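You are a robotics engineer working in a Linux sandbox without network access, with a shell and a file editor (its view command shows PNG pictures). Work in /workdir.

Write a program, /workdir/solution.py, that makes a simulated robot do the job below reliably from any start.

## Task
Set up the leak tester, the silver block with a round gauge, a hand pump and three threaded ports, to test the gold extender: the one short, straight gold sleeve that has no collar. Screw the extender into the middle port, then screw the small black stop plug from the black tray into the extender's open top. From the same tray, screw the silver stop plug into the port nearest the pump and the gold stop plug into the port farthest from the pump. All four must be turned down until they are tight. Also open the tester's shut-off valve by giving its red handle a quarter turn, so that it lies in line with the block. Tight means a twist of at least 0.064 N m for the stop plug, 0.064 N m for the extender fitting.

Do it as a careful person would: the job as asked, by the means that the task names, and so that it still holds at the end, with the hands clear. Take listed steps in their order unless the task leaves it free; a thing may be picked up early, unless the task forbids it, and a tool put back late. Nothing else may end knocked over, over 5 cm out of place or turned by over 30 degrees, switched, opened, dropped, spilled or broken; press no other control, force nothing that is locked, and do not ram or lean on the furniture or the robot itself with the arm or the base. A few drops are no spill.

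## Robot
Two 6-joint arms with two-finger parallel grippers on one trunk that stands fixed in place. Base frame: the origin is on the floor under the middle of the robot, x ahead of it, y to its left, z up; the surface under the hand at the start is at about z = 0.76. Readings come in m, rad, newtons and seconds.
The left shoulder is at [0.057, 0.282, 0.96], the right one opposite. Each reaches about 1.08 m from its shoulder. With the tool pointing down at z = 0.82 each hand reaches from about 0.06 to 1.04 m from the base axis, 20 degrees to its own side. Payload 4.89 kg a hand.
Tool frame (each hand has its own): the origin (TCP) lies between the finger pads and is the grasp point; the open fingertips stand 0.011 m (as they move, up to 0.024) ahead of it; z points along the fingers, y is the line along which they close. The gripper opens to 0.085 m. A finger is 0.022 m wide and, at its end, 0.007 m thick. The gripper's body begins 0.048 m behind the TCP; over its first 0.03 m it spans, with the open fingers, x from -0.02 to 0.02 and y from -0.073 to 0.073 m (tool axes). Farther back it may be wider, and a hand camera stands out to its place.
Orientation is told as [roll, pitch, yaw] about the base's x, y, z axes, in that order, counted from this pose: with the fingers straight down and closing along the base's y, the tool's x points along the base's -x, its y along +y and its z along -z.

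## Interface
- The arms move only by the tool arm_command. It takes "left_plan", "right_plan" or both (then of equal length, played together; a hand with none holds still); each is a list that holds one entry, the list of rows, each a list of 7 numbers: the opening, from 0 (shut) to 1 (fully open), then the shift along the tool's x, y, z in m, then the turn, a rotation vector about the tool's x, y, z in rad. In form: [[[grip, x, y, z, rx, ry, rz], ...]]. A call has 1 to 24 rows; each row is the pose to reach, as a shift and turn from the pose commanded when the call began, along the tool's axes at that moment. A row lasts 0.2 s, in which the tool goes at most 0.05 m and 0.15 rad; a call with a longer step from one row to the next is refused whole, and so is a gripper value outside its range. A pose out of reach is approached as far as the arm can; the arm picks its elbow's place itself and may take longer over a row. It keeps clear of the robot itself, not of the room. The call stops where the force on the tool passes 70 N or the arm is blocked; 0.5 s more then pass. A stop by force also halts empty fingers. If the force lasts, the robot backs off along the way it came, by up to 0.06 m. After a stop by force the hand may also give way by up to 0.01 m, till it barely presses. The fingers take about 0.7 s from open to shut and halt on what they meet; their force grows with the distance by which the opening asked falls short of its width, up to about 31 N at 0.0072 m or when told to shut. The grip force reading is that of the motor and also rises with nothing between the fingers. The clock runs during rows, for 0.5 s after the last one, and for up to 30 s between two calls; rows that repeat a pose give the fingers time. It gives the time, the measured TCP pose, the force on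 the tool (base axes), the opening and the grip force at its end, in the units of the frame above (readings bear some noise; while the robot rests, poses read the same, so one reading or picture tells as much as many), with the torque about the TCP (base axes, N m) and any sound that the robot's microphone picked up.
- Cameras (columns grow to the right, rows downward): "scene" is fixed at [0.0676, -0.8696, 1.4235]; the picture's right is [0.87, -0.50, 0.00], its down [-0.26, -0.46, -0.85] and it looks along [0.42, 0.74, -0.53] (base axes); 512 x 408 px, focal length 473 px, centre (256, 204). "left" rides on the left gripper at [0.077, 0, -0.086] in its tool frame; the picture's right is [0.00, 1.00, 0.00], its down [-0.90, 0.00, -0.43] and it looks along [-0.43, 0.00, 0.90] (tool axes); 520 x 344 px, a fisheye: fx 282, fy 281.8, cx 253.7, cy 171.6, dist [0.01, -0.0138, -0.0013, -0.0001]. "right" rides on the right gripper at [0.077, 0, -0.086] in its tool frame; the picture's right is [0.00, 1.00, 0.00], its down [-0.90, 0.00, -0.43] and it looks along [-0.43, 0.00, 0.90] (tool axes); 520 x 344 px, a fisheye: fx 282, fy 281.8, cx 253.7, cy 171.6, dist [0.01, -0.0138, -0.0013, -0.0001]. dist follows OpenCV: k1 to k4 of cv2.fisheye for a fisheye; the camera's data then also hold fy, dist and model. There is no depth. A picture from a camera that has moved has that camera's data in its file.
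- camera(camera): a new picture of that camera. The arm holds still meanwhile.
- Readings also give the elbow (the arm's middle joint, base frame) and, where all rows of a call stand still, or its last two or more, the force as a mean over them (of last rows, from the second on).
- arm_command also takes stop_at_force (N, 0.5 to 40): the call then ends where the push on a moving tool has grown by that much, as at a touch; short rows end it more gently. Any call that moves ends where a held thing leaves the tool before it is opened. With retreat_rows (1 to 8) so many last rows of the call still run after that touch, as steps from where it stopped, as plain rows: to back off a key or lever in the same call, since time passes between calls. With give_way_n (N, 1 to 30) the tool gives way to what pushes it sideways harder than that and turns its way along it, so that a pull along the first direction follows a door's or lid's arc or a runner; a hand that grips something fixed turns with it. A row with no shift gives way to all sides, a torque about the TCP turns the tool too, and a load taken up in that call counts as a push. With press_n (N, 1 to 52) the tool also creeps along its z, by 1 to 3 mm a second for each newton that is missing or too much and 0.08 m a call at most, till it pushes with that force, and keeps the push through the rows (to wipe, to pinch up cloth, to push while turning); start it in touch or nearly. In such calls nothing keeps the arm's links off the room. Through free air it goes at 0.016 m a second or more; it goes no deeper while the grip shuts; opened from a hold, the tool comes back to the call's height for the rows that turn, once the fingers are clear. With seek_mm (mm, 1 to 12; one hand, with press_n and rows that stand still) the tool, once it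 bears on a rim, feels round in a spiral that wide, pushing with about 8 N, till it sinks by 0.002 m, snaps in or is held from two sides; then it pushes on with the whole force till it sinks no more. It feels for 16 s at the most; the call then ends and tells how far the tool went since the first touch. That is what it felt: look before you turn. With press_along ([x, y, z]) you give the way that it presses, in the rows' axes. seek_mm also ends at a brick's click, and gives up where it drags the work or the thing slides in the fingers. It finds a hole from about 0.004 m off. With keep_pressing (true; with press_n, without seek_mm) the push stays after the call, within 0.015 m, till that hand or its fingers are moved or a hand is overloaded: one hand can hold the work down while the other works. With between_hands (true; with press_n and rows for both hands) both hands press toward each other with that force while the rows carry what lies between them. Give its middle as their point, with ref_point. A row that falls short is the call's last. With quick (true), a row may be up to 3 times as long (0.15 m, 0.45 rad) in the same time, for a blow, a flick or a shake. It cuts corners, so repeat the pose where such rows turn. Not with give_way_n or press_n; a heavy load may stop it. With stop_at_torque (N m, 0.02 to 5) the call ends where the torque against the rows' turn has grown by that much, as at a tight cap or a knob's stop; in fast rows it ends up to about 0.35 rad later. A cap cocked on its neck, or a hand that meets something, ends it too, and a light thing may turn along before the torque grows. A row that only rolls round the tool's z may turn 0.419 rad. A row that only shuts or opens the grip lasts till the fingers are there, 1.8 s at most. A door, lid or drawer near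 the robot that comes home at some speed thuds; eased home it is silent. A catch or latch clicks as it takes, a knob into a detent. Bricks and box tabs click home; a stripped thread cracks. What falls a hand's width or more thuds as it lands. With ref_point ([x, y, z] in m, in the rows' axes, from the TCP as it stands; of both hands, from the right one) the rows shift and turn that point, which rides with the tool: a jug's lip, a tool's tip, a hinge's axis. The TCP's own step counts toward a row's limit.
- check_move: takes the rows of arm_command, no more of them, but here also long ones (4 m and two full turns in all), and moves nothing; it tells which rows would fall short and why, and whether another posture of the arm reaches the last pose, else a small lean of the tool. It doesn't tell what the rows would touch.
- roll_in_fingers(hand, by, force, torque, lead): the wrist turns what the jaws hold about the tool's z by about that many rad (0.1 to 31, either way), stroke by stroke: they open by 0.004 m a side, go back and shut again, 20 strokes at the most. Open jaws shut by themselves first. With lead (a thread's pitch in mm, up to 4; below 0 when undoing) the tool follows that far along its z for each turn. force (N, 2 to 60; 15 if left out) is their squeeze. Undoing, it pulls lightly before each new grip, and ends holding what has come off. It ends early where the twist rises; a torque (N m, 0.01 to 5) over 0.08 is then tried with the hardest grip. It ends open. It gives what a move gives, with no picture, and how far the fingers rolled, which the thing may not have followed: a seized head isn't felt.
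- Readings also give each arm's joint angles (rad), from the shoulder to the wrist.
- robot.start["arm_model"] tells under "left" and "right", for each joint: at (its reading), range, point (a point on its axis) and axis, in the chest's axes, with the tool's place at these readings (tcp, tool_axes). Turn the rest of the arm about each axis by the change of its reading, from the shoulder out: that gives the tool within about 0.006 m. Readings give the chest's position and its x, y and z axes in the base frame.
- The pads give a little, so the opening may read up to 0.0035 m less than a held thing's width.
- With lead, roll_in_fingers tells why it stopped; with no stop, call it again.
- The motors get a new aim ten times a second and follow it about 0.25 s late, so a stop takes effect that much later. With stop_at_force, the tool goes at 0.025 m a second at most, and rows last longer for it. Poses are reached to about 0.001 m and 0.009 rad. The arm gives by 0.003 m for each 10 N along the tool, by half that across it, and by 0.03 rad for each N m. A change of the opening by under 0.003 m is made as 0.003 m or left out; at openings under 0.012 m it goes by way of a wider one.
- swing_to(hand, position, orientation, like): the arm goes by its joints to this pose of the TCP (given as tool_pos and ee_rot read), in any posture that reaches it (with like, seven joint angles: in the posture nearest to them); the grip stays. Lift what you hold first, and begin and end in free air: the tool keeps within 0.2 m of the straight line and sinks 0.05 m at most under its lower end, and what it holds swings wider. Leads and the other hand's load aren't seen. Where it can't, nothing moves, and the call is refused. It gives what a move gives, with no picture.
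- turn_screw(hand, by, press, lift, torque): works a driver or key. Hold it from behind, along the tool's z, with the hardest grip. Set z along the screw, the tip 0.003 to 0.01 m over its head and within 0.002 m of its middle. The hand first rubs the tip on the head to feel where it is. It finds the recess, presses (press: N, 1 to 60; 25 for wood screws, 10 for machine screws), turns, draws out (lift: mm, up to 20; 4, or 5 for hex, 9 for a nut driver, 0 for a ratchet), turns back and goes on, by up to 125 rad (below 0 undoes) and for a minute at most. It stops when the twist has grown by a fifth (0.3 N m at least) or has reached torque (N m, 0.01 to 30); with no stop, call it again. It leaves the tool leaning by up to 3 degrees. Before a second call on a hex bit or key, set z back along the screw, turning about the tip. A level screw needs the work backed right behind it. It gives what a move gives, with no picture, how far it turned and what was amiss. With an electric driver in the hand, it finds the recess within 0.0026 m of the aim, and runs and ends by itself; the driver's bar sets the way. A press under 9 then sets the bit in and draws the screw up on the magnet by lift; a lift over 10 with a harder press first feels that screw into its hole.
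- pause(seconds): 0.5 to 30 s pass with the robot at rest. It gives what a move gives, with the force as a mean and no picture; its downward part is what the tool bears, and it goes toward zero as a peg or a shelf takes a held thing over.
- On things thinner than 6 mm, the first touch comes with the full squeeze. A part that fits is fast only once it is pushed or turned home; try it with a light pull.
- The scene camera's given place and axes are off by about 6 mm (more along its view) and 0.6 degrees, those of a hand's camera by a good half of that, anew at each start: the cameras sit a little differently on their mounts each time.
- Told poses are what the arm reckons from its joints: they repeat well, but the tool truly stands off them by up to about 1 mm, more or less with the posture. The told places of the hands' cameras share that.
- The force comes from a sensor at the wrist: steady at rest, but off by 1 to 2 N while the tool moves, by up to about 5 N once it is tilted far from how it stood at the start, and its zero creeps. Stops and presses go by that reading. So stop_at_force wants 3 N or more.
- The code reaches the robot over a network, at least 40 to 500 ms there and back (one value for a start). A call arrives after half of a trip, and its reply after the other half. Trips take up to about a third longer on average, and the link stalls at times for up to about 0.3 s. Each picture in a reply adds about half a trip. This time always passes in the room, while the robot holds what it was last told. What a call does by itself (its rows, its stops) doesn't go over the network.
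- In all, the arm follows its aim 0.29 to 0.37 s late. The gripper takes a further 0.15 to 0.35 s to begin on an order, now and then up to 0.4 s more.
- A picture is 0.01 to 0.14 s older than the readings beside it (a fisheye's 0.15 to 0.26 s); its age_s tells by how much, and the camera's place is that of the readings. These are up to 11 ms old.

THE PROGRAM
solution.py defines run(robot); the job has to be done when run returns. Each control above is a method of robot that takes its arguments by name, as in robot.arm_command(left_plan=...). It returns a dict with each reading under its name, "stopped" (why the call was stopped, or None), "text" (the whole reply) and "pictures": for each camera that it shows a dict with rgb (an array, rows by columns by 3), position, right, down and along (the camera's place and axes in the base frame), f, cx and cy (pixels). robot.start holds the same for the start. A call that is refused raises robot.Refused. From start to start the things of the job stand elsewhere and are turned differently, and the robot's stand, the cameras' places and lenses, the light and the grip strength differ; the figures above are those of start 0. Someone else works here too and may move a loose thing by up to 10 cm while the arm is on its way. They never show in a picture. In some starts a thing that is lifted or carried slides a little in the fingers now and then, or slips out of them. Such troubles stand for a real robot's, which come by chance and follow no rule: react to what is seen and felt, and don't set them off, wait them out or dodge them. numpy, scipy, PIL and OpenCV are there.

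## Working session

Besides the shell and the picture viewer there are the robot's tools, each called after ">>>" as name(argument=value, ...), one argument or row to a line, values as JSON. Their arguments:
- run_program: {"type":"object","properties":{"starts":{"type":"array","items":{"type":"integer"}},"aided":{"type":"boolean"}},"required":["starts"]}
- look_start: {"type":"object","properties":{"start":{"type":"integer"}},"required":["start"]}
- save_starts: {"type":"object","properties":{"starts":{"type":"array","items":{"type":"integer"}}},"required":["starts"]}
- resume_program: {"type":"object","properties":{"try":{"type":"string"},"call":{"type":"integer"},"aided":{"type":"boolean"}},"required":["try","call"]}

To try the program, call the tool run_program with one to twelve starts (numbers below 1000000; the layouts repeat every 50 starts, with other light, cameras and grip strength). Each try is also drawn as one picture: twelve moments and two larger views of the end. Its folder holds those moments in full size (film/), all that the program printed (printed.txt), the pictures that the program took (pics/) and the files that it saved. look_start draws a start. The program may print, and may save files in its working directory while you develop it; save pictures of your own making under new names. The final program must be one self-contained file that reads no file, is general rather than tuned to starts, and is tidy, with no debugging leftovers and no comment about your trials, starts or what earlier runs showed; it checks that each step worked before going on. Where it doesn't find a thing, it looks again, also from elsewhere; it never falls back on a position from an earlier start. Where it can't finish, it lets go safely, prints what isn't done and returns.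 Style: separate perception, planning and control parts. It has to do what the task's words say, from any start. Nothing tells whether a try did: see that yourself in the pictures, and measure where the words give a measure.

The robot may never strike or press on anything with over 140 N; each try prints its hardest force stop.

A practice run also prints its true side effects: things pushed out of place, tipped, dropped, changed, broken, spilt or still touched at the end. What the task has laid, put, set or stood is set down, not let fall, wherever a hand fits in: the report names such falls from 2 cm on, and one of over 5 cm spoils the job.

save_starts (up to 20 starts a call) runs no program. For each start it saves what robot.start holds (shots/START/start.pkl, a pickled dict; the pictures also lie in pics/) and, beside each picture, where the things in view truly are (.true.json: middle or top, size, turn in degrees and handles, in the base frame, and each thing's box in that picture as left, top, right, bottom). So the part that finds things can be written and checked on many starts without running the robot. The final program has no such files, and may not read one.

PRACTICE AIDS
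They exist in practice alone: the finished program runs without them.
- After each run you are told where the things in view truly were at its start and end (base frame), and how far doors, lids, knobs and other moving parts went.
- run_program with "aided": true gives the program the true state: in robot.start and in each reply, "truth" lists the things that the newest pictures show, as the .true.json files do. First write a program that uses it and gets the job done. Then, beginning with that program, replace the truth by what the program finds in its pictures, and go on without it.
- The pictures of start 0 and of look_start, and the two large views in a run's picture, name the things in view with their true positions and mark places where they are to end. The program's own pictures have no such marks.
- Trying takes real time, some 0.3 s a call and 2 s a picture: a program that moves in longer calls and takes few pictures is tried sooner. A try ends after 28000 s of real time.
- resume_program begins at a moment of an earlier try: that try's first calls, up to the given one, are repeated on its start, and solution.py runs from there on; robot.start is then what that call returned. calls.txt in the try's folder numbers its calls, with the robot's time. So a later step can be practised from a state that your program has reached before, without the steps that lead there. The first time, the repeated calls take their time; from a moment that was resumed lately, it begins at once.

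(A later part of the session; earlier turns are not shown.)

```bash
cd /workdir && sed -n 480,1100p dev/sol.py
```

```text
    angles = np.radians(np.arange(-45, 135, 2))
    ways = np.stack([np.sin(angles - tester.yaw), np.cos(angles - tester.yaw), 0 * angles], -1)
    along = np.array([s * r for s in (-1, 1) for r in np.linspace(0.007, 0.014, 8)])
    score = view.sample(top + ways[:, None] * along[:, None], red)[0].mean(1)
    if np.ptp(score) < 0.15:
        return None
    return abs(np.median(angles[score > score.max() - 0.3 * np.ptp(score)]))


# ======================================================================================
# Planning
# ======================================================================================

SURVEY_HEIGHT = TABLE + 0.25  # of the TCP; over everything on the bench
LOOK_HEIGHT = TABLE + 0.115  # of the TCP; over the gauge, but not over the pump
WORK_REACH, SURVEY_REACH = 0.865, 0.82  # from an arm's first axis
LANE = -0.07  # in the tester's x: low hands pass the tester this far in front of it
PICK_OPENING = 0.024


def pointing_down(yaw, lean=0.0):
    """The tool's axes; with a lean, its fingers point forward as well as down."""
    return Rotation.from_euler("xyz", [0, -lean, yaw]).as_matrix() @ np.diag([-1.0, 1.0, -1.0])


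def within_reach(base, point, reach):
    """The nearest point to the given one that an arm reaches."""
    way = point[:2] - base
    length = np.linalg.norm(way)
    return np.append(base + way * np.clip(length, 0.28, reach) / length, point[2])


def on_tester(tester, point, margin):
    return (np.abs(tester.local(point) - PLATE_MIDDLE) < PLATE_HALF + margin).all(-1)


def route(tester, start, goal):
    """Level waypoints, at the higher end's height, that keep clear of the gauge and the pump."""
    z = max(start[2], goal[2])
    over_goal = np.append(goal[:2], z)
    if tester is None or z > SURVEY_HEIGHT - 0.02 or apart(start, goal) < 0.02:
        return [over_goal]
    ends = tester.local([start, goal])
    offsets = ends[:, 1] - PLATE_MIDDLE[1]
    if abs(offsets.sum()) - abs(np.diff(offsets)[0]) > 2 * (PLATE_HALF[1] + 0.05):
        return [over_goal]  # both ends lie off the same end of the tester
    return [tester.at(LANE, y, z) for x, y in ends if x > LANE] + [over_goal]


def finger_room(place, yaw, obstacles):
    """The gap between the fingers, opened round a part, and the nearest obstacle point."""
    if len(obstacles) == 0:
        return np.inf
    local = np.abs(Frame(place[:2], yaw).local(obstacles))
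    local[:, 1] = np.abs(local[:, 1] - (PICK_OPENING + FINGER_THICKNESS) / 2)
    beyond = local - (FINGER_HALF_WIDTH, FINGER_THICKNESS / 2)
    return (np.linalg.norm(np.maximum(beyond, 0), axis=1) + np.minimum(beyond.max(1), 0)).min()


def plan_grasp(place, obstacles, failed=()):
    """The (yaw, gap) that leaves the fingers most room, away from yaws that have failed."""
    yaws = np.radians(np.arange(-90, 91, 3))
    gaps = np.array([min(finger_room(place, yaw, obstacles), 0.008) for yaw in yaws])
    merit = gaps - 0.0005 * np.abs(yaws)
    for yaw in failed:
        merit -= 0.01 * (np.abs(np.sin(yaws - yaw)) < 0.3)
    return yaws[merit.argmax()], gaps[merit.argmax()]


def tray_obstacles(tray, plugs, but):
    """Points on the tray's walls and on all the plugs but one."""
    points = [tray.at(*p) for p in outline(TRAY_HALF - TRAY_WALL, TRAY_RIM, 60)]
    for part, place in plugs.items():
        if part is not but:
            points += [*circle(place, PART_RADIUS, 36), *circle(place, PART_RADIUS / 2, 12)]
    return np.array(points)[:, :2]


def free_place_in_tray(tray, plugs, part):
    """Where in the tray a plug has most room round it."""
    obstacles = tray_obstacles(tray, plugs, part)
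    places = [tray.at(x, y, plugs[part][2])
              for x in np.arange(-0.01, 0.011, 0.002) for y in np.arange(-0.04, 0.041, 0.002)]
    return max(places, key=lambda place: apart(obstacles, place).min())


def choose_spot(points, room, wanted_room, wish, bases):
    """A bare spot near a wished point that the arms with the given bases reach, or None."""
    merit = np.minimum(room, wanted_room) - 0.1 * apart(points, wish)
    usable = room > wanted_room / 2
    for base in bases:
        usable &= (apart(points, base) > 0.33) & (apart(points, base) < SURVEY_REACH)
    return np.append(points[usable][merit[usable].argmax()], TABLE) if usable.any() else None


def valve_sweep(tester, overshoot):
    """Where the edge of the shut fingertips goes to push the handle's near end round."""
    lever, half_blade = 0.012, 0.0035
    path = [(-0.03, 0.018), (-lever, 0.018)]
    for angle in np.radians(np.arange(0, 91, 10)):
        x, y = turned(angle) @ (-lever, half_blade)
        path.append((x, y + FINGER_THICKNESS * np.cos(angle)))
    path.append((overshoot - half_blade, -lever))
    return [tester.at(*(VALVE + (x, y, 0))) for x, y in path]


# ======================================================================================
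# Control
# ======================================================================================

MAX_ROWS, ROW_TURN, ROW_ROLL = 24, 0.14, 0.4
TOUCH = 4.0  # N
GIVE_ALONG, GIVE_ACROSS = 0.0003, 0.00015  # m per N
STROKE = 0.8  # what the fingers can turn beside the gauge
LOOSE_OPENING, LIGHT_GRIP = 0.021, 0.0125
TIGHT = 0.125  # N m; about twice what is asked, as the reading is noisy


class Arm:
    """One arm. It keeps track of the commanded pose, which the robot's rows count from."""

    def __init__(self, robot, side):
        self.robot, self.side, self.reply = robot, side, robot.start
        first_axis = np.array(robot.start["arm_model"][side]["point"][0])
        self.base = (robot.start["chest position"] + first_axis @ robot.start["chest axes"])[:2]
        self.place, self.axes = self.measured_pose()
        self.opening = FULL_OPENING
        self.mount = None  # the camera's correction, once it is calibrated
        self.load = None  # the Part that is being carried

    def reading(self, name):
        return np.array(self.reply[f"{self.side}_{name}"], float)

    def measured_pose(self):
        turn = Rotation.from_euler("xyz", self.reading("ee_rot")).as_matrix()
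        return self.reading("tool_pos"), turn @ pointing_down(0)

    def grips_part(self):
        return 0.0145 < self.reading("width") < 0.0195

    def feel(self):
        """The force on the resting tool and the twist on it about the vertical."""
        self.reply = self.robot.pause(seconds=0.5)
        return self.reading("force"), self.reading("wrist_torque")[2]

    def look(self):
        picture = self.robot.camera(camera=self.side)["pictures"][self.side]
        mount = np.zeros(6) if self.mount is None else self.mount
        return View(picture, self.place, self.axes, float(self.reading("width")), mount)

    def play(self, poses, **options):
        """Runs (place, axes, opening) poses as rows; gives why the robot stopped early, or None."""
        for first in range(0, len(poses), MAX_ROWS):
            batch = poses[first:first + MAX_ROWS]
            rows = [np.hstack([opening / FULL_OPENING, (place - self.place) @ self.axes,
                               Rotation.from_matrix(self.axes.T @ axes).as_rotvec()]).tolist()
                    for place, axes, opening in batch]
            way = [self.place] + [pose[0] for pose in batch]
            self.reply = self.robot.arm_command(**{f"{self.side}_plan": [rows]}, **options)
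            self.place, self.axes, self.opening = batch[-1]
            place, axes = self.measured_pose()
            if self.reply["stopped"]:
                if "stop_at_force" in options:
                    way = np.linspace(way[:-1], way[1:], 30).reshape(-1, 3)
                    self.place = way[np.linalg.norm(way - place, axis=1).argmin()]
                else:
                    self.place, self.axes = place, axes
                return self.reply["stopped"]
            if "press_n" in options:
                self.place = np.append(self.place[:2], place[2] - GIVE_ALONG * self.reading("force")[2])
        return None

    def check_arrival(self):
        """Makes sure that the tool is where it was sent, and works off the reckoning's drift."""
        place, axes = self.measured_pose()
        shift, turn = place - self.place, Rotation.from_matrix(axes @ self.axes.T).as_rotvec()
        arrived = np.linalg.norm(shift) < 0.003 and np.linalg.norm(turn) < 0.04
        share = 0.15 if arrived else 1.0
        self.place = self.place + share * shift
        self.axes = Rotation.from_rotvec(share * turn).as_matrix() @ self.axes
        if not arrived:
            raise Trouble(f"the {self.side} arm fell short of a pose")

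    def line(self, start, goal, step, opening):
        """Evenly spaced poses from one (place, axes) to another."""
        shift = goal[0] - start[0]
        turn = Rotation.from_matrix(start[1].T @ goal[1]).as_rotvec()
        count = int(np.ceil(max(np.linalg.norm(shift) / step, np.linalg.norm(turn) / ROW_TURN) - 1e-6))
        return [(start[0] + shift * k / count,
                 start[1] @ Rotation.from_rotvec(turn * k / count).as_matrix(), opening)
                for k in range(1, count + 1)]

    def path(self, places, axes, opening, step):
        """Poses through the places, with a rest at the end; the tool turns on the first leg."""
        axes = self.axes if axes is None else axes
        opening = self.opening if opening is None else opening
        stations = [(self.place, self.axes)] + [(place, axes) for place in places]
        poses = [p for a, b in zip(stations, stations[1:]) for p in self.line(a, b, step, opening)]
        return poses + [(places[-1], axes, opening)] * 2

    def move(self, *places, axes=None, opening=None, step=0.04):
        """Moves through free air."""
        stopped = self.play(self.path(places, axes, opening, step))
        if self.load and stopped:
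            self.feel()
        if self.load and not self.grips_part():
            part, self.load = self.load, None
            raise Trouble(f"the {part.name} slipped out of the fingers")
        if stopped:
            raise Trouble(f"the {self.side} arm was stopped: {stopped}")
        self.check_arrival()

    def nudge(self, place):
        """Commands a place close by, which a fixed thing in the fingers may keep the tool from."""
        self.play([(place, self.axes, self.opening)] * 3)

    def is_held_down(self):
        """Pulls up lightly; tells whether what the fingers grip keeps the tool from rising."""
        z = self.reading("tool_pos")[2]
        self.nudge(np.append(self.place[:2], z + 0.0028))
        return self.grips_part() and self.reading("tool_pos")[2] < z + 0.001

    def probe(self, *places, step=0.004, force=TOUCH):
        """Moves slowly; tells whether the tool met something on the way."""
        return self.play(self.path(places, None, None, step), stop_at_force=force)

    def rise(self, z, step=0.04):
        if z > self.place[2] + 0.001:
            self.move(np.append(self.place[:2], z), step=step)

    def travel(self, tester, goal, axes, opening=None, step=0.04):
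        """Goes up, round the tester and down to a goal."""
        if goal[2] > max(self.place[2], LOOK_HEIGHT) + 0.01:
            clear = np.append(self.place[:2], max(self.place[2], LOOK_HEIGHT))
            self.move(clear, within_reach(self.base, np.append(clear[:2], goal[2]), SURVEY_REACH))
        self.rise(goal[2])
        self.move(*route(tester, self.place, goal), goal, axes=axes, opening=opening, step=step)

    def grip(self, opening):
        self.play([(self.place, self.axes, opening)])

    def roll(self, steps, **options):
        """Turns on the spot through a list of (yaw, opening)."""
        return self.play([(self.place, pointing_down(yaw), opening) for yaw, opening in steps], **options)


def tcp_holding(part, top):
    """Where the TCP is when it holds a part whose top is at that place."""
    return top + (FINGERTIP - part.hold) * UP


def grasp(arm, part, place):
    """Takes a standing part from right above it."""
    above = arm.place[2]
    arm.move(np.append(place[:2], above))
    if arm.probe(tcp_holding(part, place), step=0.003):
        arm.rise(above, step=0.01)
        raise Trouble(f"the fingers met something beside the {part.name}")
    arm.grip(0.0)
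    if not arm.grips_part():
        arm.grip(PICK_OPENING)
        arm.rise(above, step=0.01)
        raise Trouble(f"the fingers missed the {part.name}")
    arm.load = part


def set_down(arm, floor):
    """Lowers the load until it stands, lets go and draws the fingers off it."""
    standing = tcp_holding(arm.load, np.append(arm.place[:2], floor + arm.load.height))
    if not arm.probe(standing + 0.002 * UP):
        arm.probe(standing - 0.0005 * UP, step=0.0007, force=3.0)
    arm.load = None
    arm.grip(PICK_OPENING)
    arm.rise(arm.place[2] + 0.025, step=0.008)


def start_thread(arm, socket, yaw):
    """Sets the load on a socket and turns it in by a stroke; tells whether it then holds a pull."""
    touching = tcp_holding(arm.load, socket + arm.load.height * UP)
    arm.move(touching + 0.004 * UP, axes=pointing_down(yaw + STROKE / 2))
    free, _ = arm.feel()
    if not arm.probe(touching - 0.005 * UP, step=0.0007):
        return False
    turn = [yaw + STROKE / 2] * 2 + list(yaw + np.linspace(STROKE / 2, -STROKE / 2, 9))
    arm.roll([(angle, 0.0) for angle in turn], press_n=TOUCH)
    if not arm.is_held_down():
        return False
    aside = np.clip(GIVE_ACROSS * (arm.reading("force") - free)[:2], -0.002, 0.002)
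    arm.nudge(np.append(arm.place[:2] + aside, arm.reading("tool_pos")[2]))
    arm.load = None
    arm.grip(LOOSE_OPENING)
    return True


def run_down(arm, yaw):
    """Spins a started part most of the way to its seat, with a light grip."""
    first, last = yaw + STROKE / 2, yaw - STROKE / 2
    stroke = ([(angle, LIGHT_GRIP) for angle in (first, yaw, last)]
              + [(angle, LOOSE_OPENING) for angle in (last, yaw, first)])
    if arm.roll(stroke * int(THREAD_TURN / STROKE - 2)):
        raise Trouble(f"the {arm.side} arm was stopped: {arm.reply['stopped']}")


def tighten(arm, yaw):
    """Turns on in small steps with a firm grip; tells whether the twist has reached TIGHT."""
    for _ in range(int(THREAD_TURN / STROKE)):
        _, free = arm.feel()
        arm.grip(0.0)
        angle, twist = yaw + STROKE / 2, 0.0
        while arm.grips_part() and twist < TIGHT and angle > yaw - STROKE / 2 + 0.01:
            step = 0.2 if twist < 0.035 else 0.1 if twist < 0.08 else 0.05
            arm.roll([(angle - step / 2, 0.0), (angle - step, 0.0)])
            angle -= step
            twist = arm.reading("wrist_torque")[2] - free
            if twist >= TIGHT:
                twist = arm.feel()[1] - free
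        held = arm.grips_part()
        arm.grip(LOOSE_OPENING)
        if twist >= TIGHT or not held:
            return held
        arm.move(arm.place, axes=pointing_down(yaw + STROKE / 2))
    return False


def push_valve(arm, tester, overshoot):
    """Swings the handle round with the shut fingertips, leaning so as to keep off the pump."""
    axes = pointing_down(tester.yaw, lean=0.6)
    edge = axes @ (-FINGER_HALF_WIDTH, 0, FINGERTIP)
    start, *sweep = [point - edge for point in valve_sweep(tester, overshoot)]
    back = tester.at(-1, 0, 0) - tester.at(0, 0, 0)
    arm.travel(tester, start + 0.06 * back + 0.05 * UP, pointing_down(tester.yaw), opening=0.0)
    arm.move(start + 0.03 * UP, axes=axes)
    if not arm.probe(start, sweep[0]):
        arm.probe(*sweep[1:], step=0.003, force=20.0)
    arm.move(arm.place + 0.012 * back + 0.006 * UP, step=0.005)
    arm.move(arm.place + 0.03 * back + 0.06 * UP)


# ======================================================================================
# The job
# ======================================================================================

ATTEMPTS = 6


class Job:
    def __init__(self, robot):
        self.arms = self.left, self.right = Arm(robot, "left"), Arm(robot, "right")
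        self.tester = None
        self.tray = None
        self.open_ports = list(PORTS)
        self.extender = None  # where it was last seen
        self.failed_yaws = []

    # --- Getting about ----------------------------------------------------------------

    def park(self, arm):
        rest = np.array([arm.base[0] + 0.34, 1.35 * arm.base[1], SURVEY_HEIGHT + 0.05])
        if np.linalg.norm(arm.place - rest) > 0.01:
            arm.travel(self.tester, rest, pointing_down(0))

    def make_way_for(self, arm):
        self.park(self.right if arm is self.left else self.left)

    def arm_for(self, *points):
        """An arm that reaches all the points, or None."""
        return next((arm for arm in self.arms if apart(points, arm.base).max() < WORK_REACH), None)

    def survey(self, point, arm=None):
        """A view of the bench round a point from high up."""
        arm = arm or min(self.arms, key=lambda arm: apart(point, arm.base))
        self.make_way_for(arm)
        goal = within_reach(arm.base, np.append(point[:2], SURVEY_HEIGHT), SURVEY_REACH)
        arm.travel(self.tester, goal, pointing_down(0), FULL_OPENING)
        return arm.look()

    def look_at(self, arm, point, yaw=0.0, height=LOOK_HEIGHT):
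        goal = within_reach(arm.base, np.append(point[:2], height), WORK_REACH + 0.01)
        arm.travel(self.tester, goal, pointing_down(yaw), FULL_OPENING)
        return arm.look()

    def bare_spot(self, arm, near, room, users):
        """An empty piece of the table in front of the things near a point."""
        along = self.tester.local(near)[1]
        for shift in (0.0, -0.15, 0.15):
            wish = self.tester.at(-0.16, along + shift, TABLE)
            spot = choose_spot(*bare_room(self.survey(wish, arm)), room, wish, [a.base for a in users])
            if spot is not None:
                return spot
        raise Trouble("there is no free room on the table")

    def get_ready(self, arm, near):
        """Clears the way for an arm and, the first time, calibrates its camera."""
        self.make_way_for(arm)
        for height in (TABLE + 0.08, TABLE + 0.06):
            if arm.mount is None:
                spot = self.bare_spot(arm, near, 0.1, [arm])
                stations = ((0, 0, 0.07), (-0.05, 0, 0), (0, -1.5, 0), (0.05, 0, 0), (0, 1.5, 0))
                views = [self.look_at(arm, spot + (0, aside, 0), yaw, height + higher)
                         for aside, yaw, higher in stations]
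                arm.mount = fit_mount(views, spot)
        if arm.mount is None:
            raise Trouble(f"the {arm.side} camera could not be calibrated")

    # --- Finding the things -----------------------------------------------------------

    def search_tester(self):
        for point in [(x, y) for y in (0.2, 0.42, -0.1, -0.4) for x in (0.47, 0.68)]:
            rough = spot_tester(self.survey(np.array(point)))
            if rough:
                view = self.survey(rough.at(0, 0.03, 0) - (0.02, 0, 0))
                rough = spot_tester(view)
                tester = rough and measure_tester(view, rough, self.open_ports or PORTS, 0.018)
                if tester and shows_pump(view, tester):
                    self.tester = tester
                    return
        raise Trouble("the leak tester was not found")

    def sight_tester(self, arm):
        """Measures the tester from close by, with the arm that is to work on it."""
        for back in (0.01, 0.03):
            view = self.look_at(arm, self.tester.at(-back, 0, 0), self.tester.yaw)
            tester = measure_tester(view, self.tester, self.open_ports, 0.015)
            if tester:
                self.tester = tester
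                return
        self.search_tester()
        raise Trouble("the ports were not where they had been seen")

    def sight_plugs(self, arm, part):
        """The plugs in the tray, the given one among them."""
        stations = [self.tester.at(x, y, 0) for y in (-0.05, -0.3, 0.2) for x in (-0.15, -0.27, 0.0)]
        for station in [None] * bool(self.tray) + stations:
            rough = self.tray if station is None else spot_tray(self.survey(station, arm))
            for yaw in (0.0, 0.7, -0.7):
                if rough is None or on_tester(self.tester, rough.xy, 0.02):
                    break
                view = self.look_at(arm, rough.xy, yaw, LOOK_HEIGHT - 0.02)
                rough = spot_tray(view)
                if rough and apart(rough.xy, view.tcp) < 0.03:
                    tray = measure_tray(view, rough)
                    plugs = find_plugs(view, tray)
                    if part in plugs:
                        self.tray = tray
                        return plugs
        raise Trouble(f"the {part.name} was not found")

    def extender_leads(self):
        """Places where the extender may stand, the likeliest first; it looks round as needed."""
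        if self.extender is not None:
            yield self.extender
        tried = []
        rounds = (((0.02, -0.32), (0.02, -0.56), (0.12, -0.42)),
                  ((-0.13, -0.56), (-0.13, -0.32), (0.12, -0.24), (0.12, -0.62), (0.02, -0.72)),
                  ((-0.16, -0.05), (-0.16, 0.3)))
        spots = []
        for stations, least in zip(rounds, (12, 6, 6)):
            for x, y in stations:
                spots += gold_spots(self.survey(self.tester.at(x, y, 0)))
            for score, xy in sorted(spots, key=lambda spot: -spot[0]):
                in_tray = self.tray and (np.abs(self.tray.local(xy)) < TRAY_HALF).all()
                if (score > least and not in_tray and not on_tester(self.tester, xy, 0.06)
                        and all(apart(xy, other) > 0.03 for other in tried)):
                    tried.append(xy)
                    yield np.append(xy, TABLE + EXTENDER.height)

    def sight_extender(self):
        """The arm that has found the extender, and the obstacles beside it."""
        for lead in self.extender_leads():
            arm = self.arm_for(lead)
            if arm is None:
                continue
            self.get_ready(arm, lead)
            views, places = [], []
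            for yaw in (0.0, 0.9, -0.9):
                views.append(self.look_at(arm, lead, yaw))
                place = find_extender(views[-1], lead, 0.11)
                if place is not None and any(apart(place, other) < 0.002 for other in places):
                    self.extender = place
                    return arm, things_beside(views, place)
                if place is not None:
                    places.append(place)
                    lead = place
                elif yaw and not places:
                    break
        self.extender = None
        raise Trouble("the gold extender was not found")

    # --- Fetching the parts -----------------------------------------------------------

    def pick(self, arm, part, place, obstacles):
        yaw, _ = plan_grasp(place, obstacles, self.failed_yaws)
        arm.travel(self.tester, place + (FINGERTIP + 0.015) * UP, pointing_down(yaw), PICK_OPENING)
        place = pinpoint(arm.look(), part, place)
        if place is None:
            raise Trouble(f"the {part.name} was no longer where it had been seen")
        self.failed_yaws.append(yaw)
        grasp(arm, part, place)
        self.failed_yaws.clear()

    def carry(self, arm, foot, yaw):
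        """Takes the load's lower end to a point."""
        goal = tcp_holding(arm.load, foot + arm.load.height * UP)
        arm.rise(goal[2], step=0.012)
        arm.travel(self.tester, goal, pointing_down(yaw), step=0.025)

    def fetch_extender(self):
        """Picks the extender up; where no arm reaches both it and the port, it changes hands."""
        port = self.tester.at(0, MIDDLE_PORT, PORT_TOP)
        if self.tray is None:
            self.tray = spot_tray(self.survey(self.tester.at(-0.15, -0.05, 0)))
        arm, obstacles = self.sight_extender()
        if apart(port, arm.base) > WORK_REACH:
            spot = self.bare_spot(arm, (self.extender + port) / 2, 0.06, self.arms)
            self.pick(arm, EXTENDER, self.extender, obstacles)
            self.carry(arm, spot + 0.04 * UP, 0.0)
            set_down(arm, TABLE)
            self.extender = spot + EXTENDER.height * UP
            arm, obstacles = self.sight_extender()
        self.sight_tester(arm)
        self.pick(arm, EXTENDER, self.extender, obstacles)
        return arm

    def fetch_plug(self, part):
        """Picks a plug from the tray, first moving aside a neighbour that leaves no room."""
        arm = self.arm_for(self.tester.at(0, 0, 0))
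        self.get_ready(arm, self.tester.xy)
        self.sight_tester(arm)
        plugs = self.sight_plugs(arm, part)
        _, gap = plan_grasp(plugs[part], tray_obstacles(self.tray, plugs, part))
        near = [other for other in plugs if other is not part and apart(plugs[other], plugs[part]) < 0.035]
        if gap < 0.002 and near:
            other = min(near, key=lambda other: apart(plugs[other], plugs[part]))
            self.shift_plug(arm, other, plugs)
            plugs = self.sight_plugs(arm, part)
        self.pick(arm, part, plugs[part], tray_obstacles(self.tray, plugs, part))
        return arm

    def shift_plug(self, arm, part, plugs):
        obstacles = tray_obstacles(self.tray, plugs, part)
        goal = free_place_in_tray(self.tray, plugs, part)
        self.pick(arm, part, plugs[part], obstacles)
        self.carry(arm, np.append(goal[:2], TRAY_RIM + 0.004), plan_grasp(goal, obstacles)[0])
        set_down(arm, TRAY_FLOOR)

    # --- The steps --------------------------------------------------------------------

    def fit(self, part, port, seat):
        """Screws a part in over a port until it is tight on a seat of that height."""
        arm = self.fetch_extender() if part is EXTENDER else self.fetch_plug(part)
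        socket, yaw = self.tester.at(0, port, seat), self.tester.yaw
        self.carry(arm, socket + 0.008 * UP, yaw + STROKE / 2)
        for aim in [socket, *circle(socket, 0.002, 6)]:
            if start_thread(arm, aim, yaw):
                break
            arm.rise(arm.place[2] + 0.004)
        else:
            raise Trouble(f"the thread of the {part.name} did not catch")
        if port in self.open_ports:
            self.open_ports.remove(port)
        arm.move(np.append(arm.place[:2], seat + 0.0018 + FINGERTIP), axes=pointing_down(yaw + STROKE / 2))
        run_down(arm, yaw)
        tight = tighten(arm, yaw)
        arm.grip(PICK_OPENING + 0.002)
        arm.rise(LOOK_HEIGHT, step=0.012)
        if not tight:
            raise Trouble(f"the {part.name} did not come tight")

    def open_valve(self):
        arm = self.arm_for(self.tester.at(*VALVE))
        self.get_ready(arm, self.tester.xy)
        for overshoot in (0.002, 0.003, 0.004, None):
            view = self.look_at(arm, self.tester.at(-0.04, 0.06, 0), self.tester.yaw, LOOK_HEIGHT + 0.05)
            angle = handle_angle(view, self.tester)
            if angle is not None and angle < np.radians(7):
                return
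            if angle is None or overshoot is None:
                raise Trouble("the valve's handle is not seen in line with the block")
            push_valve(arm, self.tester, overshoot)

    def let_go(self):
        """Sets down what a hand still holds, in front of the tester, and lifts the hands."""
        for arm in self.arms:
            if arm.load and arm.is_held_down():
                arm.load = None
                arm.grip(PICK_OPENING)
            if arm.load:
                if on_tester(self.tester, arm.place, 0.02):
                    arm.rise(arm.place[2] + 0.005)
                    arm.move(self.tester.at(LANE, self.tester.local(arm.place)[1], arm.place[2]))
                set_down(arm, TABLE)
            arm.rise(LOOK_HEIGHT)

    def attempt(self, step):
        """Does a step, afresh after each trouble; gives the last trouble if it never works."""
        for _ in range(ATTEMPTS):
            try:
                self.let_go()
                step()
                return None
            except (Trouble, self.left.robot.Refused) as trouble:
                print(f"Trouble: {trouble}.")
                last = trouble
        return last

    def run(self):
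        extender_top = PORT_TOP + EXTENDER.height - THREAD_LENGTH
        steps = [
            ("find the leak tester", self.search_tester),
            ("screw the extender into the middle port", lambda: self.fit(EXTENDER, MIDDLE_PORT, PORT_TOP)),
            ("screw the black plug into the extender", lambda: self.fit(BLACK_PLUG, MIDDLE_PORT, extender_top)),
            ("screw the silver plug in near the pump", lambda: self.fit(SILVER_PLUG, PUMP_PORT, PORT_TOP)),
            ("screw the gold plug in far from the pump", lambda: self.fit(GOLD_PLUG, FAR_PORT, PORT_TOP)),
            ("open the shut-off valve", self.open_valve),
        ]
        while steps and self.attempt(steps[0][1]) is None:
            print(f"Done: {steps.pop(0)[0]}.")
        for name, _ in steps:
            print(f"Not done: {name}.")
        self.attempt(lambda: [self.park(arm) for arm in self.arms])
```

```bash
cd /workdir && cat dev/lg.sh dev/wrap.py dev/build.sh dev/ed.py dev/inhand.py; cat runs/014_start2/printed.txt | head -30; sh dev/lg.sh 014_start2 14 40
```

```text
# usage: lg.sh run from to [grep]
awk -v a=$2 -v b=$3 '/^[0-9]+ /{n=$1} n>=a&&n<=b' runs/$1/log.txt | grep -v '^   picture' | grep -E "${4:-.}" | cut -c1-${5:-230}


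# ---------------- development wrapper (not part of the program) ----------------
import pickle as _pk, sys as _sys, time as _time, traceback as _tb
_LOG, _META, _TRUTH = [], [], {}
def _stack():
    f, names = _sys._getframe(2), []
    while f:
        n = f.f_code.co_name
        if n not in ('play', '<lambda>', 'attempt', 'run', '_run', '<module>', 'call', '<listcomp>', 'inner') and f.f_globals is globals(): names.append(n)
        f = f.f_back
    return '<'.join(names[:3])
class _Spy:
    def __init__(s, robot): s._r, s.start, s.Refused, s.n = robot, robot.start, robot.Refused, 0; s.side = 'left'
    def __getattr__(s, name):
        def call(**kw):
            r = getattr(s._r, name)(**kw); s.n += 1
            for k in ('left', 'right'):
                if k + '_plan' in kw or kw.get('camera') == k: s.side = k
            k = s.side
            line = '%d %s %s' % (s.n, k[0].upper(), _stack())
            if k + '_tool_pos' in r:
                line += ' t%.1f p%s r%s F%s Tz%s w%s f%s' % (r['time'], r[k + '_tool_pos'], r[k + '_ee_rot'], r[k + '_force'], r[k + '_wrist_torque'][2], r[k + '_width'], r[k + '_finger_force'])
            extra = [l for l in r['text'].split('\n') if l and not l.startswith(('left_', 'right_', 'time', 'chest', 'truth')) and 'joints allow' not in l]
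            if name != 'camera': line += ' ' + ' | '.join(extra)[:200]
            now = {}
            for t in r.get('truth') or []:
                if t['name'] in ('extender fitting', 'stop plug', 'shut-off valve', 'plug tray'):
                    key = (t['name'][:4], *t['centre'], t.get('yaw', t.get('now')), t.get('tilt'))
                    if key not in _TRUTH: _TRUTH[key] = 1; line += ' T%s' % (key,)
            _LOG.append(line.replace(', ', ','))
            return r
        return call
_init = View.__init__
def _spy_init(self, picture, tcp, tool, opening, mount):
    _init(self, picture, tcp, tool, opening, mount)
    p = dict(picture); p['png'] = cv2.imencode('.png', np.asarray(p.pop('rgb'), np.uint8))[1]
    _META.append(dict(p, tcp=np.array(tcp), R=tool, width=opening, mount=mount, tag=_stack(), call=_spy.n))
    _LOG.append('   picture %d' % (len(_META) - 1))
View.__init__ = _spy_init
def _short(x):
    if isinstance(x, np.ndarray): return np.round(x, 4).tolist() if x.size < 8 else 'array%s' % (x.shape,)
    if isinstance(x, Frame): return ('Frame', _short(x.xy), round(float(x.yaw), 3))
    if isinstance(x, Part): return x.name
    if isinstance(x, dict): return {_short(k): _short(v) for k, v in x.items()}
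    if isinstance(x, (list, tuple)): return [_short(v) for v in x[:5]]
    if isinstance(x, (float, np.floating)): return round(float(x), 4)
    if hasattr(x, '__dataclass_fields__'): return _short(vars(x))
    return x
def _watch(name):
    f = globals()[name]
    def inner(*a, **k):
        t = _time.process_time(); r = f(*a, **k)
        _LOG.append('   %s -> %s (%.1fs)' % (name, _short(r), _time.process_time() - t)); return r
    globals()[name] = inner
for _n in 'fit_mount spot_tester measure_tester shows_pump spot_tray measure_tray gold_spots find_extender find_plugs pinpoint plan_grasp choose_spot handle_angle start_thread tighten find_strays held_pose'.split():
    if _n in globals(): _watch(_n)
_print = print
def print(*a):
    _LOG.append('## ' + ' '.join(map(str, a))); _print('[%d]' % _spy.n, *a)
_run = run
def run(robot):
    global _spy
    _spy = _Spy(robot)
    try: _run(_spy)
    except Exception: _print(_tb.format_exc())
    finally:
        open('log.txt', 'w').write('\n'.join(_LOG) + '\n'); _pk.dump(_META, open('views.pkl', 'wb'))
cat dev/sol.py $1 dev/wrap.py > solution.py && python3 -c "import ast;ast.parse(open('solution.py').read())"
def edit(*pairs, path='dev/sol.py'):
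    s=open(path).read()
    for a,b in zip(pairs[::2],pairs[1::2]):
        if isinstance(a,tuple):
            assert s.count(a[0])==1,(s.count(a[0]),a[0]); i=s.index(a[0]); j=s.index(a[1],i+1); s=s[:i]+b+s[j:]
        else:
            assert s.count(a)==1,(s.count(a),a); s=s.replace(a,b)
    open(path,'w').write(s)
import sys,re,glob,numpy as np
for f in sorted(glob.glob('runs/%s*/log.txt'%sys.argv[1])):
    out=[];on=False
    for l in open(f):
        m=re.match(r'(\d+) (\w) (\S+) t\S+ p(\S+) r(\S+) F\S+ Tz\S+ w(\S+)',l)
        if not m: continue
        if m[3].startswith('grip<grasp'): on=True; out.append('\n  %s%s'%(m[1],m[2]))
        elif m[3].startswith(('grip','roll')): on=False
        if on:
            p=np.array(eval(m[4]))
            for t in re.findall(r" T(\(.*?\))",l):
                t=eval(t); d=np.array(t[1:4])-p
                if t[0] in('exte','stop') and np.linalg.norm(d[:2])<.012: out.append('%s(%.0f,%.0f,%.1f t%d w%.1f)'%(t[0][0],*(d*1e3),t[5],float(m[6])*1e3))
            if 'left the tool' in l: out.append('DROP@'+m[1]); on=False
    print(f.split('/')[1],*out)
[5] Done: find the leak tester.
[23] Trouble: the left arm fell short of a pose.
[40] Trouble: the left arm fell short of a pose.
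[58] Trouble: the left arm fell short of a pose.
[75] Trouble: the left arm fell short of a pose.
[78] Trouble: the left arm fell short of a pose.
[88] Trouble: the left arm fell short of a pose.
[88] Not done: screw the extender into the middle port.
[88] Not done: screw the black plug into the extender.
[88] Not done: screw the silver plug in near the pump.
[88] Not done: screw the gold plug in far from the pump.
[88] Not done: open the shut-off valve.
[90] Trouble: the left arm fell short of a pose.
14 R move<travel<survey t27.4 p[0.6145,-0.2615,1.0097] r[0.002,0.0,0.0] F[-0.4,-0.4,0.2] Tz0.0 w0.0851 f0.0 
15 R look<survey<extender_leads
   gold_spots -> [[30.928, [0.5183, -0.2437]]] (0.0s)
16 R move<travel<park t29.7 p[0.6143,-0.2618,1.0597] r[0.002,0.0,0.0] F[-0.2,-0.1,-0.4] Tz0.0 w0.0851 f0.1 
17 R move<travel<park t33.0 p[0.3995,-0.5664,1.0605] r[0.0,0.0,0.0] F[0.1,-0.2,0.5] Tz-0.01 w0.0851 f0.0 
18 L move<travel<survey t38.6 p[0.3342,-0.2462,1.0095] r[0.0,0.0,0.0] F[0.2,0.2,0.0] Tz0.02 w0.0851 f0.0 
19 L move<travel<survey t39.7 p[0.3337,-0.246,1.0096] r[0.0,-0.002,0.0] F[-0.1,0.1,0.0] Tz0.02 w0.0851 f0.1 
20 L look<survey<bare_spot
   choose_spot -> [0.3342, -0.2465, 0.76] (0.0s)
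21 L move<travel<look_at t42.2 p[0.334,-0.2463,0.9095] r[0.0,-0.002,0.0] F[0.2,-0.2,0.3] Tz0.03 w0.0851 f0.1 
22 L look<look_at<get_ready
23 L move<travel<look_at t44.2 p[0.3341,-0.2965,0.8676] r[0.001,0.0,-0.002] F[-0.4,-0.5,0.0] Tz0.02 w0.0851 f0.0 left hand out of reach,approached as far as the arm can: row 4 (row 4: the arm would meet the other arm; short by 0.0
## Trouble: the left arm fell short of a pose.
24 L move<rise<let_go t45.7 p[0.3338,-0.2966,0.8745] r[0.0,-0.002,0.0] F[-0.1,-0.1,-0.6] Tz0.0 w0.0851 f0.1 
25 L move<travel<park t48.2 p[0.3337,-0.296,1.0596] r[0.0,-0.002,0.0] F[-0.2,0.0,-0.4] Tz0.01 w0.0851 f0.0 
26 L move<travel<park t53.8 p[0.3992,0.5676,1.0594] r[0.0,0.0,0.0] F[-0.3,-0.3,0.2] Tz0.01 w0.0851 f0.1 
27 R move<travel<survey t57.7 p[0.5139,-0.1622,1.0101] r[0.0,0.002,0.0] F[-0.1,-0.4,0.3] Tz0.0 w0.0851 f0.1 
28 R look<survey<extender_leads
   gold_spots -> [[34.7367, [0.544, 0.116]], [31.0891, [0.517, -0.243]]] (0.0s)
29 R move<travel<survey t60.8 p[0.5148,-0.4025,1.0107] r[0.0,0.002,0.0] F[0.1,0.3,0.0] Tz0.01 w0.0851 f0.0 
30 R look<survey<extender_leads
   gold_spots -> [[30.1571, [0.5167, -0.2461]], [6.4872, [0.5197, -0.1231]], [4.3697, [0.4967, -0.3621]], [4.0628, [0.5047, -0.4401]]] (0.0s)
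31 R move<travel<survey t63.7 p[0.6141,-0.2618,1.0101] r[0.0,0.002,0.0] F[-0.1,-0.5,0.2] Tz0.01 w0.0851 f0.1 
32 R look<survey<extender_leads
   gold_spots -> [[34.3405, [0.5183, -0.2437]], [10.6676, [0.5153, -0.1237]], [4.6664, [0.7263, -0.3717]]] (0.0s)
33 R move<travel<park t65.8 p[0.6141,-0.2618,1.0598] r[0.0,0.002,0.0] F[0.1,-0.3,0.1] Tz0.0 w0.0851 f0.2 
34 R move<travel<park t69.1 p[0.4001,-0.5664,1.0596] r[0.0,0.0,0.0] F[-0.7,0.4,0.5] Tz0.01 w0.0851 f0.1 
35 L move<travel<survey t74.8 p[0.334,-0.2435,1.0095] r[0.0,0.0,0.0] F[-0.3,-0.2,0.5] Tz0.03 w0.0851 f0.1 
36 L move<travel<survey t75.9 p[0.3341,-0.2434,1.0097] r[0.0,-0.002,0.0] F[-0.4,-0.1,0.0] Tz0.03 w0.0851 f0.1 
37 L look<survey<bare_spot
   choose_spot -> [0.3342, -0.2441, 0.76] (0.0s)
38 L move<travel<look_at t78.3 p[0.3342,-0.2437,0.9103] r[0.0,-0.002,0.0] F[-0.1,-0.5,0.2] Tz0.01 w0.0851 f0.0 
39 L look<look_at<get_ready
40 L move<travel<look_at t80.4 p[0.3342,-0.2943,0.8619] r[0.0,0.0,0.0] F[0.1,-0.1,0.2] Tz0.02 w0.0851 f0.1 left hand out of reach,approached as far as the arm can: row 4 (row 4: the arm would meet the other arm; short by 0.022 m a
## Trouble: the left arm fell short of a pose.
```

```bash
cd /workdir && cat runs/014_start25/printed.txt | head -30; sh dev/lg.sh 014_start25 36 50 . 330; sh dev/lg.sh 014_start25 305 312 . 330; sh dev/lg.sh 014_start2 86 92 . 330
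```

```text
[7] Done: find the leak tester.
[45] Trouble: the gold extender slipped out of the fingers.
[120] Trouble: the gold extender was not found.
[192] Trouble: the gold extender was not found.
[262] Trouble: the gold extender was not found.
[308] Trouble: the left arm fell short of a pose.
[310] Trouble: the left arm fell short of a pose.
[310] Not done: screw the extender into the middle port.
[310] Not done: screw the black plug into the extender.
[310] Not done: screw the silver plug in near the pump.
[310] Not done: screw the gold plug in far from the pump.
[310] Not done: open the shut-off valve.
36 R move<travel<survey t62.5 p[0.483,-0.0231,1.0096] r[-0.002,-0.003,0.0] F[0.0,-0.6,1.1] Tz0.0 w0.0852 f0.2 
37 R look<survey<bare_spot
   choose_spot -> [0.4833, -0.0233, 0.76] (0.0s)
   plan_grasp -> [0.0, 0.008] (0.0s)
38 R move<travel<pick t66.6 p[0.6133,-0.3532,0.8183] r[0.002,0.002,0.002] F[-0.3,0.4,1.4] Tz0.0 w0.0244 f0.0 
39 R look<pick<fetch_extender
   pinpoint -> [0.6133, -0.3526, 0.78] (0.0s)
40 R move<grasp<pick t68.0 p[0.6132,-0.3532,0.8184] r[0.002,0.002,0.002] F[0.0,0.3,1.1] Tz0.0 w0.0244 f0.1 
41 R probe<grasp<pick t70.9 p[0.6134,-0.3529,0.7929] r[0.002,0.002,0.002] F[0.5,-0.5,1.3] Tz-0.01 w0.0244 f0.1 
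42 R grip<grasp<pick t72.2 p[0.6134,-0.3529,0.793] r[0.002,0.002,0.002] F[0.4,-0.1,1.0] Tz0.0 w0.0172 f20.6  T('exte',0.613,-0.353,0.77,100.0,0)
43 R move<rise<carry t74.1 p[0.6131,-0.353,0.8331] r[0.002,0.002,0.002] F[0.3,0.1,0.2] Tz-0.01 w0.0172 f20.8  T('exte',0.612,-0.353,0.81,100.0,0)
44 R move<travel<carry t75.4 p[0.5802,-0.2696,0.8334] r[-0.003,0.0,0.002] F[0.6,0.1,0.9] Tz-0.02 w0.0 f15.2 stopped in row 4 (right hand): the held thing left the tool; the commanded pose is now the measured one T('exte',0.56,-0.323,0.769,91.0,90)
45 R feel<move<travel t76.5 p[0.5803,-0.2698,0.8332] r[-0.002,0.0,0.002] F[0.3,-0.3,0.3] Tz-0.01 w0.0 f15.3 
## Trouble: the gold extender slipped out of the fingers.
46 R move<rise<let_go t78.0 p[0.5805,-0.2697,0.8747] r[-0.002,0.0,0.002] F[-0.8,-0.7,0.8] Tz-0.01 w0.0 f14.9 
47 R move<travel<look_at t79.7 p[0.6136,-0.3539,0.8745] r[0.003,0.002,0.002] F[-0.6,-0.3,1.4] Tz-0.01 w0.0852 f0.1 
48 R look<look_at<sight_extender
   find_extender -> None (0.1s)
49 R move<travel<look_at t82.4 p[0.6136,-0.3537,0.8747] r[0.004,0.002,0.902] F[-0.1,0.5,0.8] Tz0.0 w0.0852 f0.1 
50 R look<look_at<sight_extender
   find_extender -> None (0.1s)
305 R move<travel<park t575.7 p[0.6532,-0.2932,1.06] r[0.003,0.0,0.895] F[0.8,-0.3,-0.4] Tz-0.01 w0.0852 f0.2 
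306 R move<travel<park t578.8 p[0.3998,-0.5672,1.06] r[-0.004,0.0,0.0] F[0.6,0.2,-0.1] Tz0.0 w0.0852 f0.1 
307 L move<travel<look_at t583.9 p[0.6414,-0.2055,1.0583] r[0.004,-0.003,0.002] F[0.3,0.1,-1.7] Tz0.02 w0.0852 f0.1 left hand out of reach,approached as far as the arm can: row 21 (row 21: joint 3 at its end (1 is at the shoulder); short by 0.009 m and 0.0 rad)
308 L move<travel<look_at t585.4 p[0.6415,-0.2044,0.9855] r[0.002,-0.005,0.002] F[0.0,0.6,-0.2] Tz0.03 w0.0852 f0.2 
## Trouble: the left arm fell short of a pose.
309 L move<travel<park t587.1 p[0.6193,-0.1806,1.06] r[0.002,-0.005,0.002] F[-0.5,0.5,-0.5] Tz0.01 w0.0852 f0.1 
310 L move<travel<park t592.2 p[0.4029,0.5675,1.0575] r[-0.002,0.0,-0.007] F[-0.1,0.1,-0.6] Tz0.02 w0.0852 f0.0 
## Trouble: the left arm fell short of a pose.
## Not done: screw the extender into the middle port.
## Not done: screw the black plug into the extender.
## Not done: screw the silver plug in near the pump.
## Not done: screw the gold plug in far from the pump.
## Not done: open the shut-off valve.
86 R move<travel<park t178.6 p[0.3999,-0.5671,1.0601] r[0.0,0.0,-0.002] F[-0.2,0.2,0.9] Tz0.0 w0.0851 f0.0 
87 L move<travel<survey t184.2 p[0.3391,-0.2452,1.0121] r[0.0,-0.003,0.009] F[-0.5,-0.1,-0.1] Tz0.02 w0.0851 f0.0 
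88 L move<travel<survey t185.3 p[0.3392,-0.2451,1.0121] r[0.0,-0.003,0.009] F[-0.4,-0.3,-0.1] Tz0.02 w0.0851 f0.1 
## Trouble: the left arm fell short of a pose.
## Not done: screw the extender into the middle port.
## Not done: screw the black plug into the extender.
## Not done: screw the silver plug in near the pump.
## Not done: screw the gold plug in far from the pump.
## Not done: open the shut-off valve.
89 L move<travel<park t187.0 p[0.3393,-0.2445,1.0597] r[0.0,-0.003,0.009] F[-0.7,-0.2,-0.1] Tz0.02 w0.0851 f0.0 
90 L move<travel<park t192.5 p[0.4027,0.5676,1.0579] r[-0.004,0.005,-0.002] F[-0.4,-0.2,-0.2] Tz0.02 w0.0851 f0.1 
## Trouble: the left arm fell short of a pose.
```

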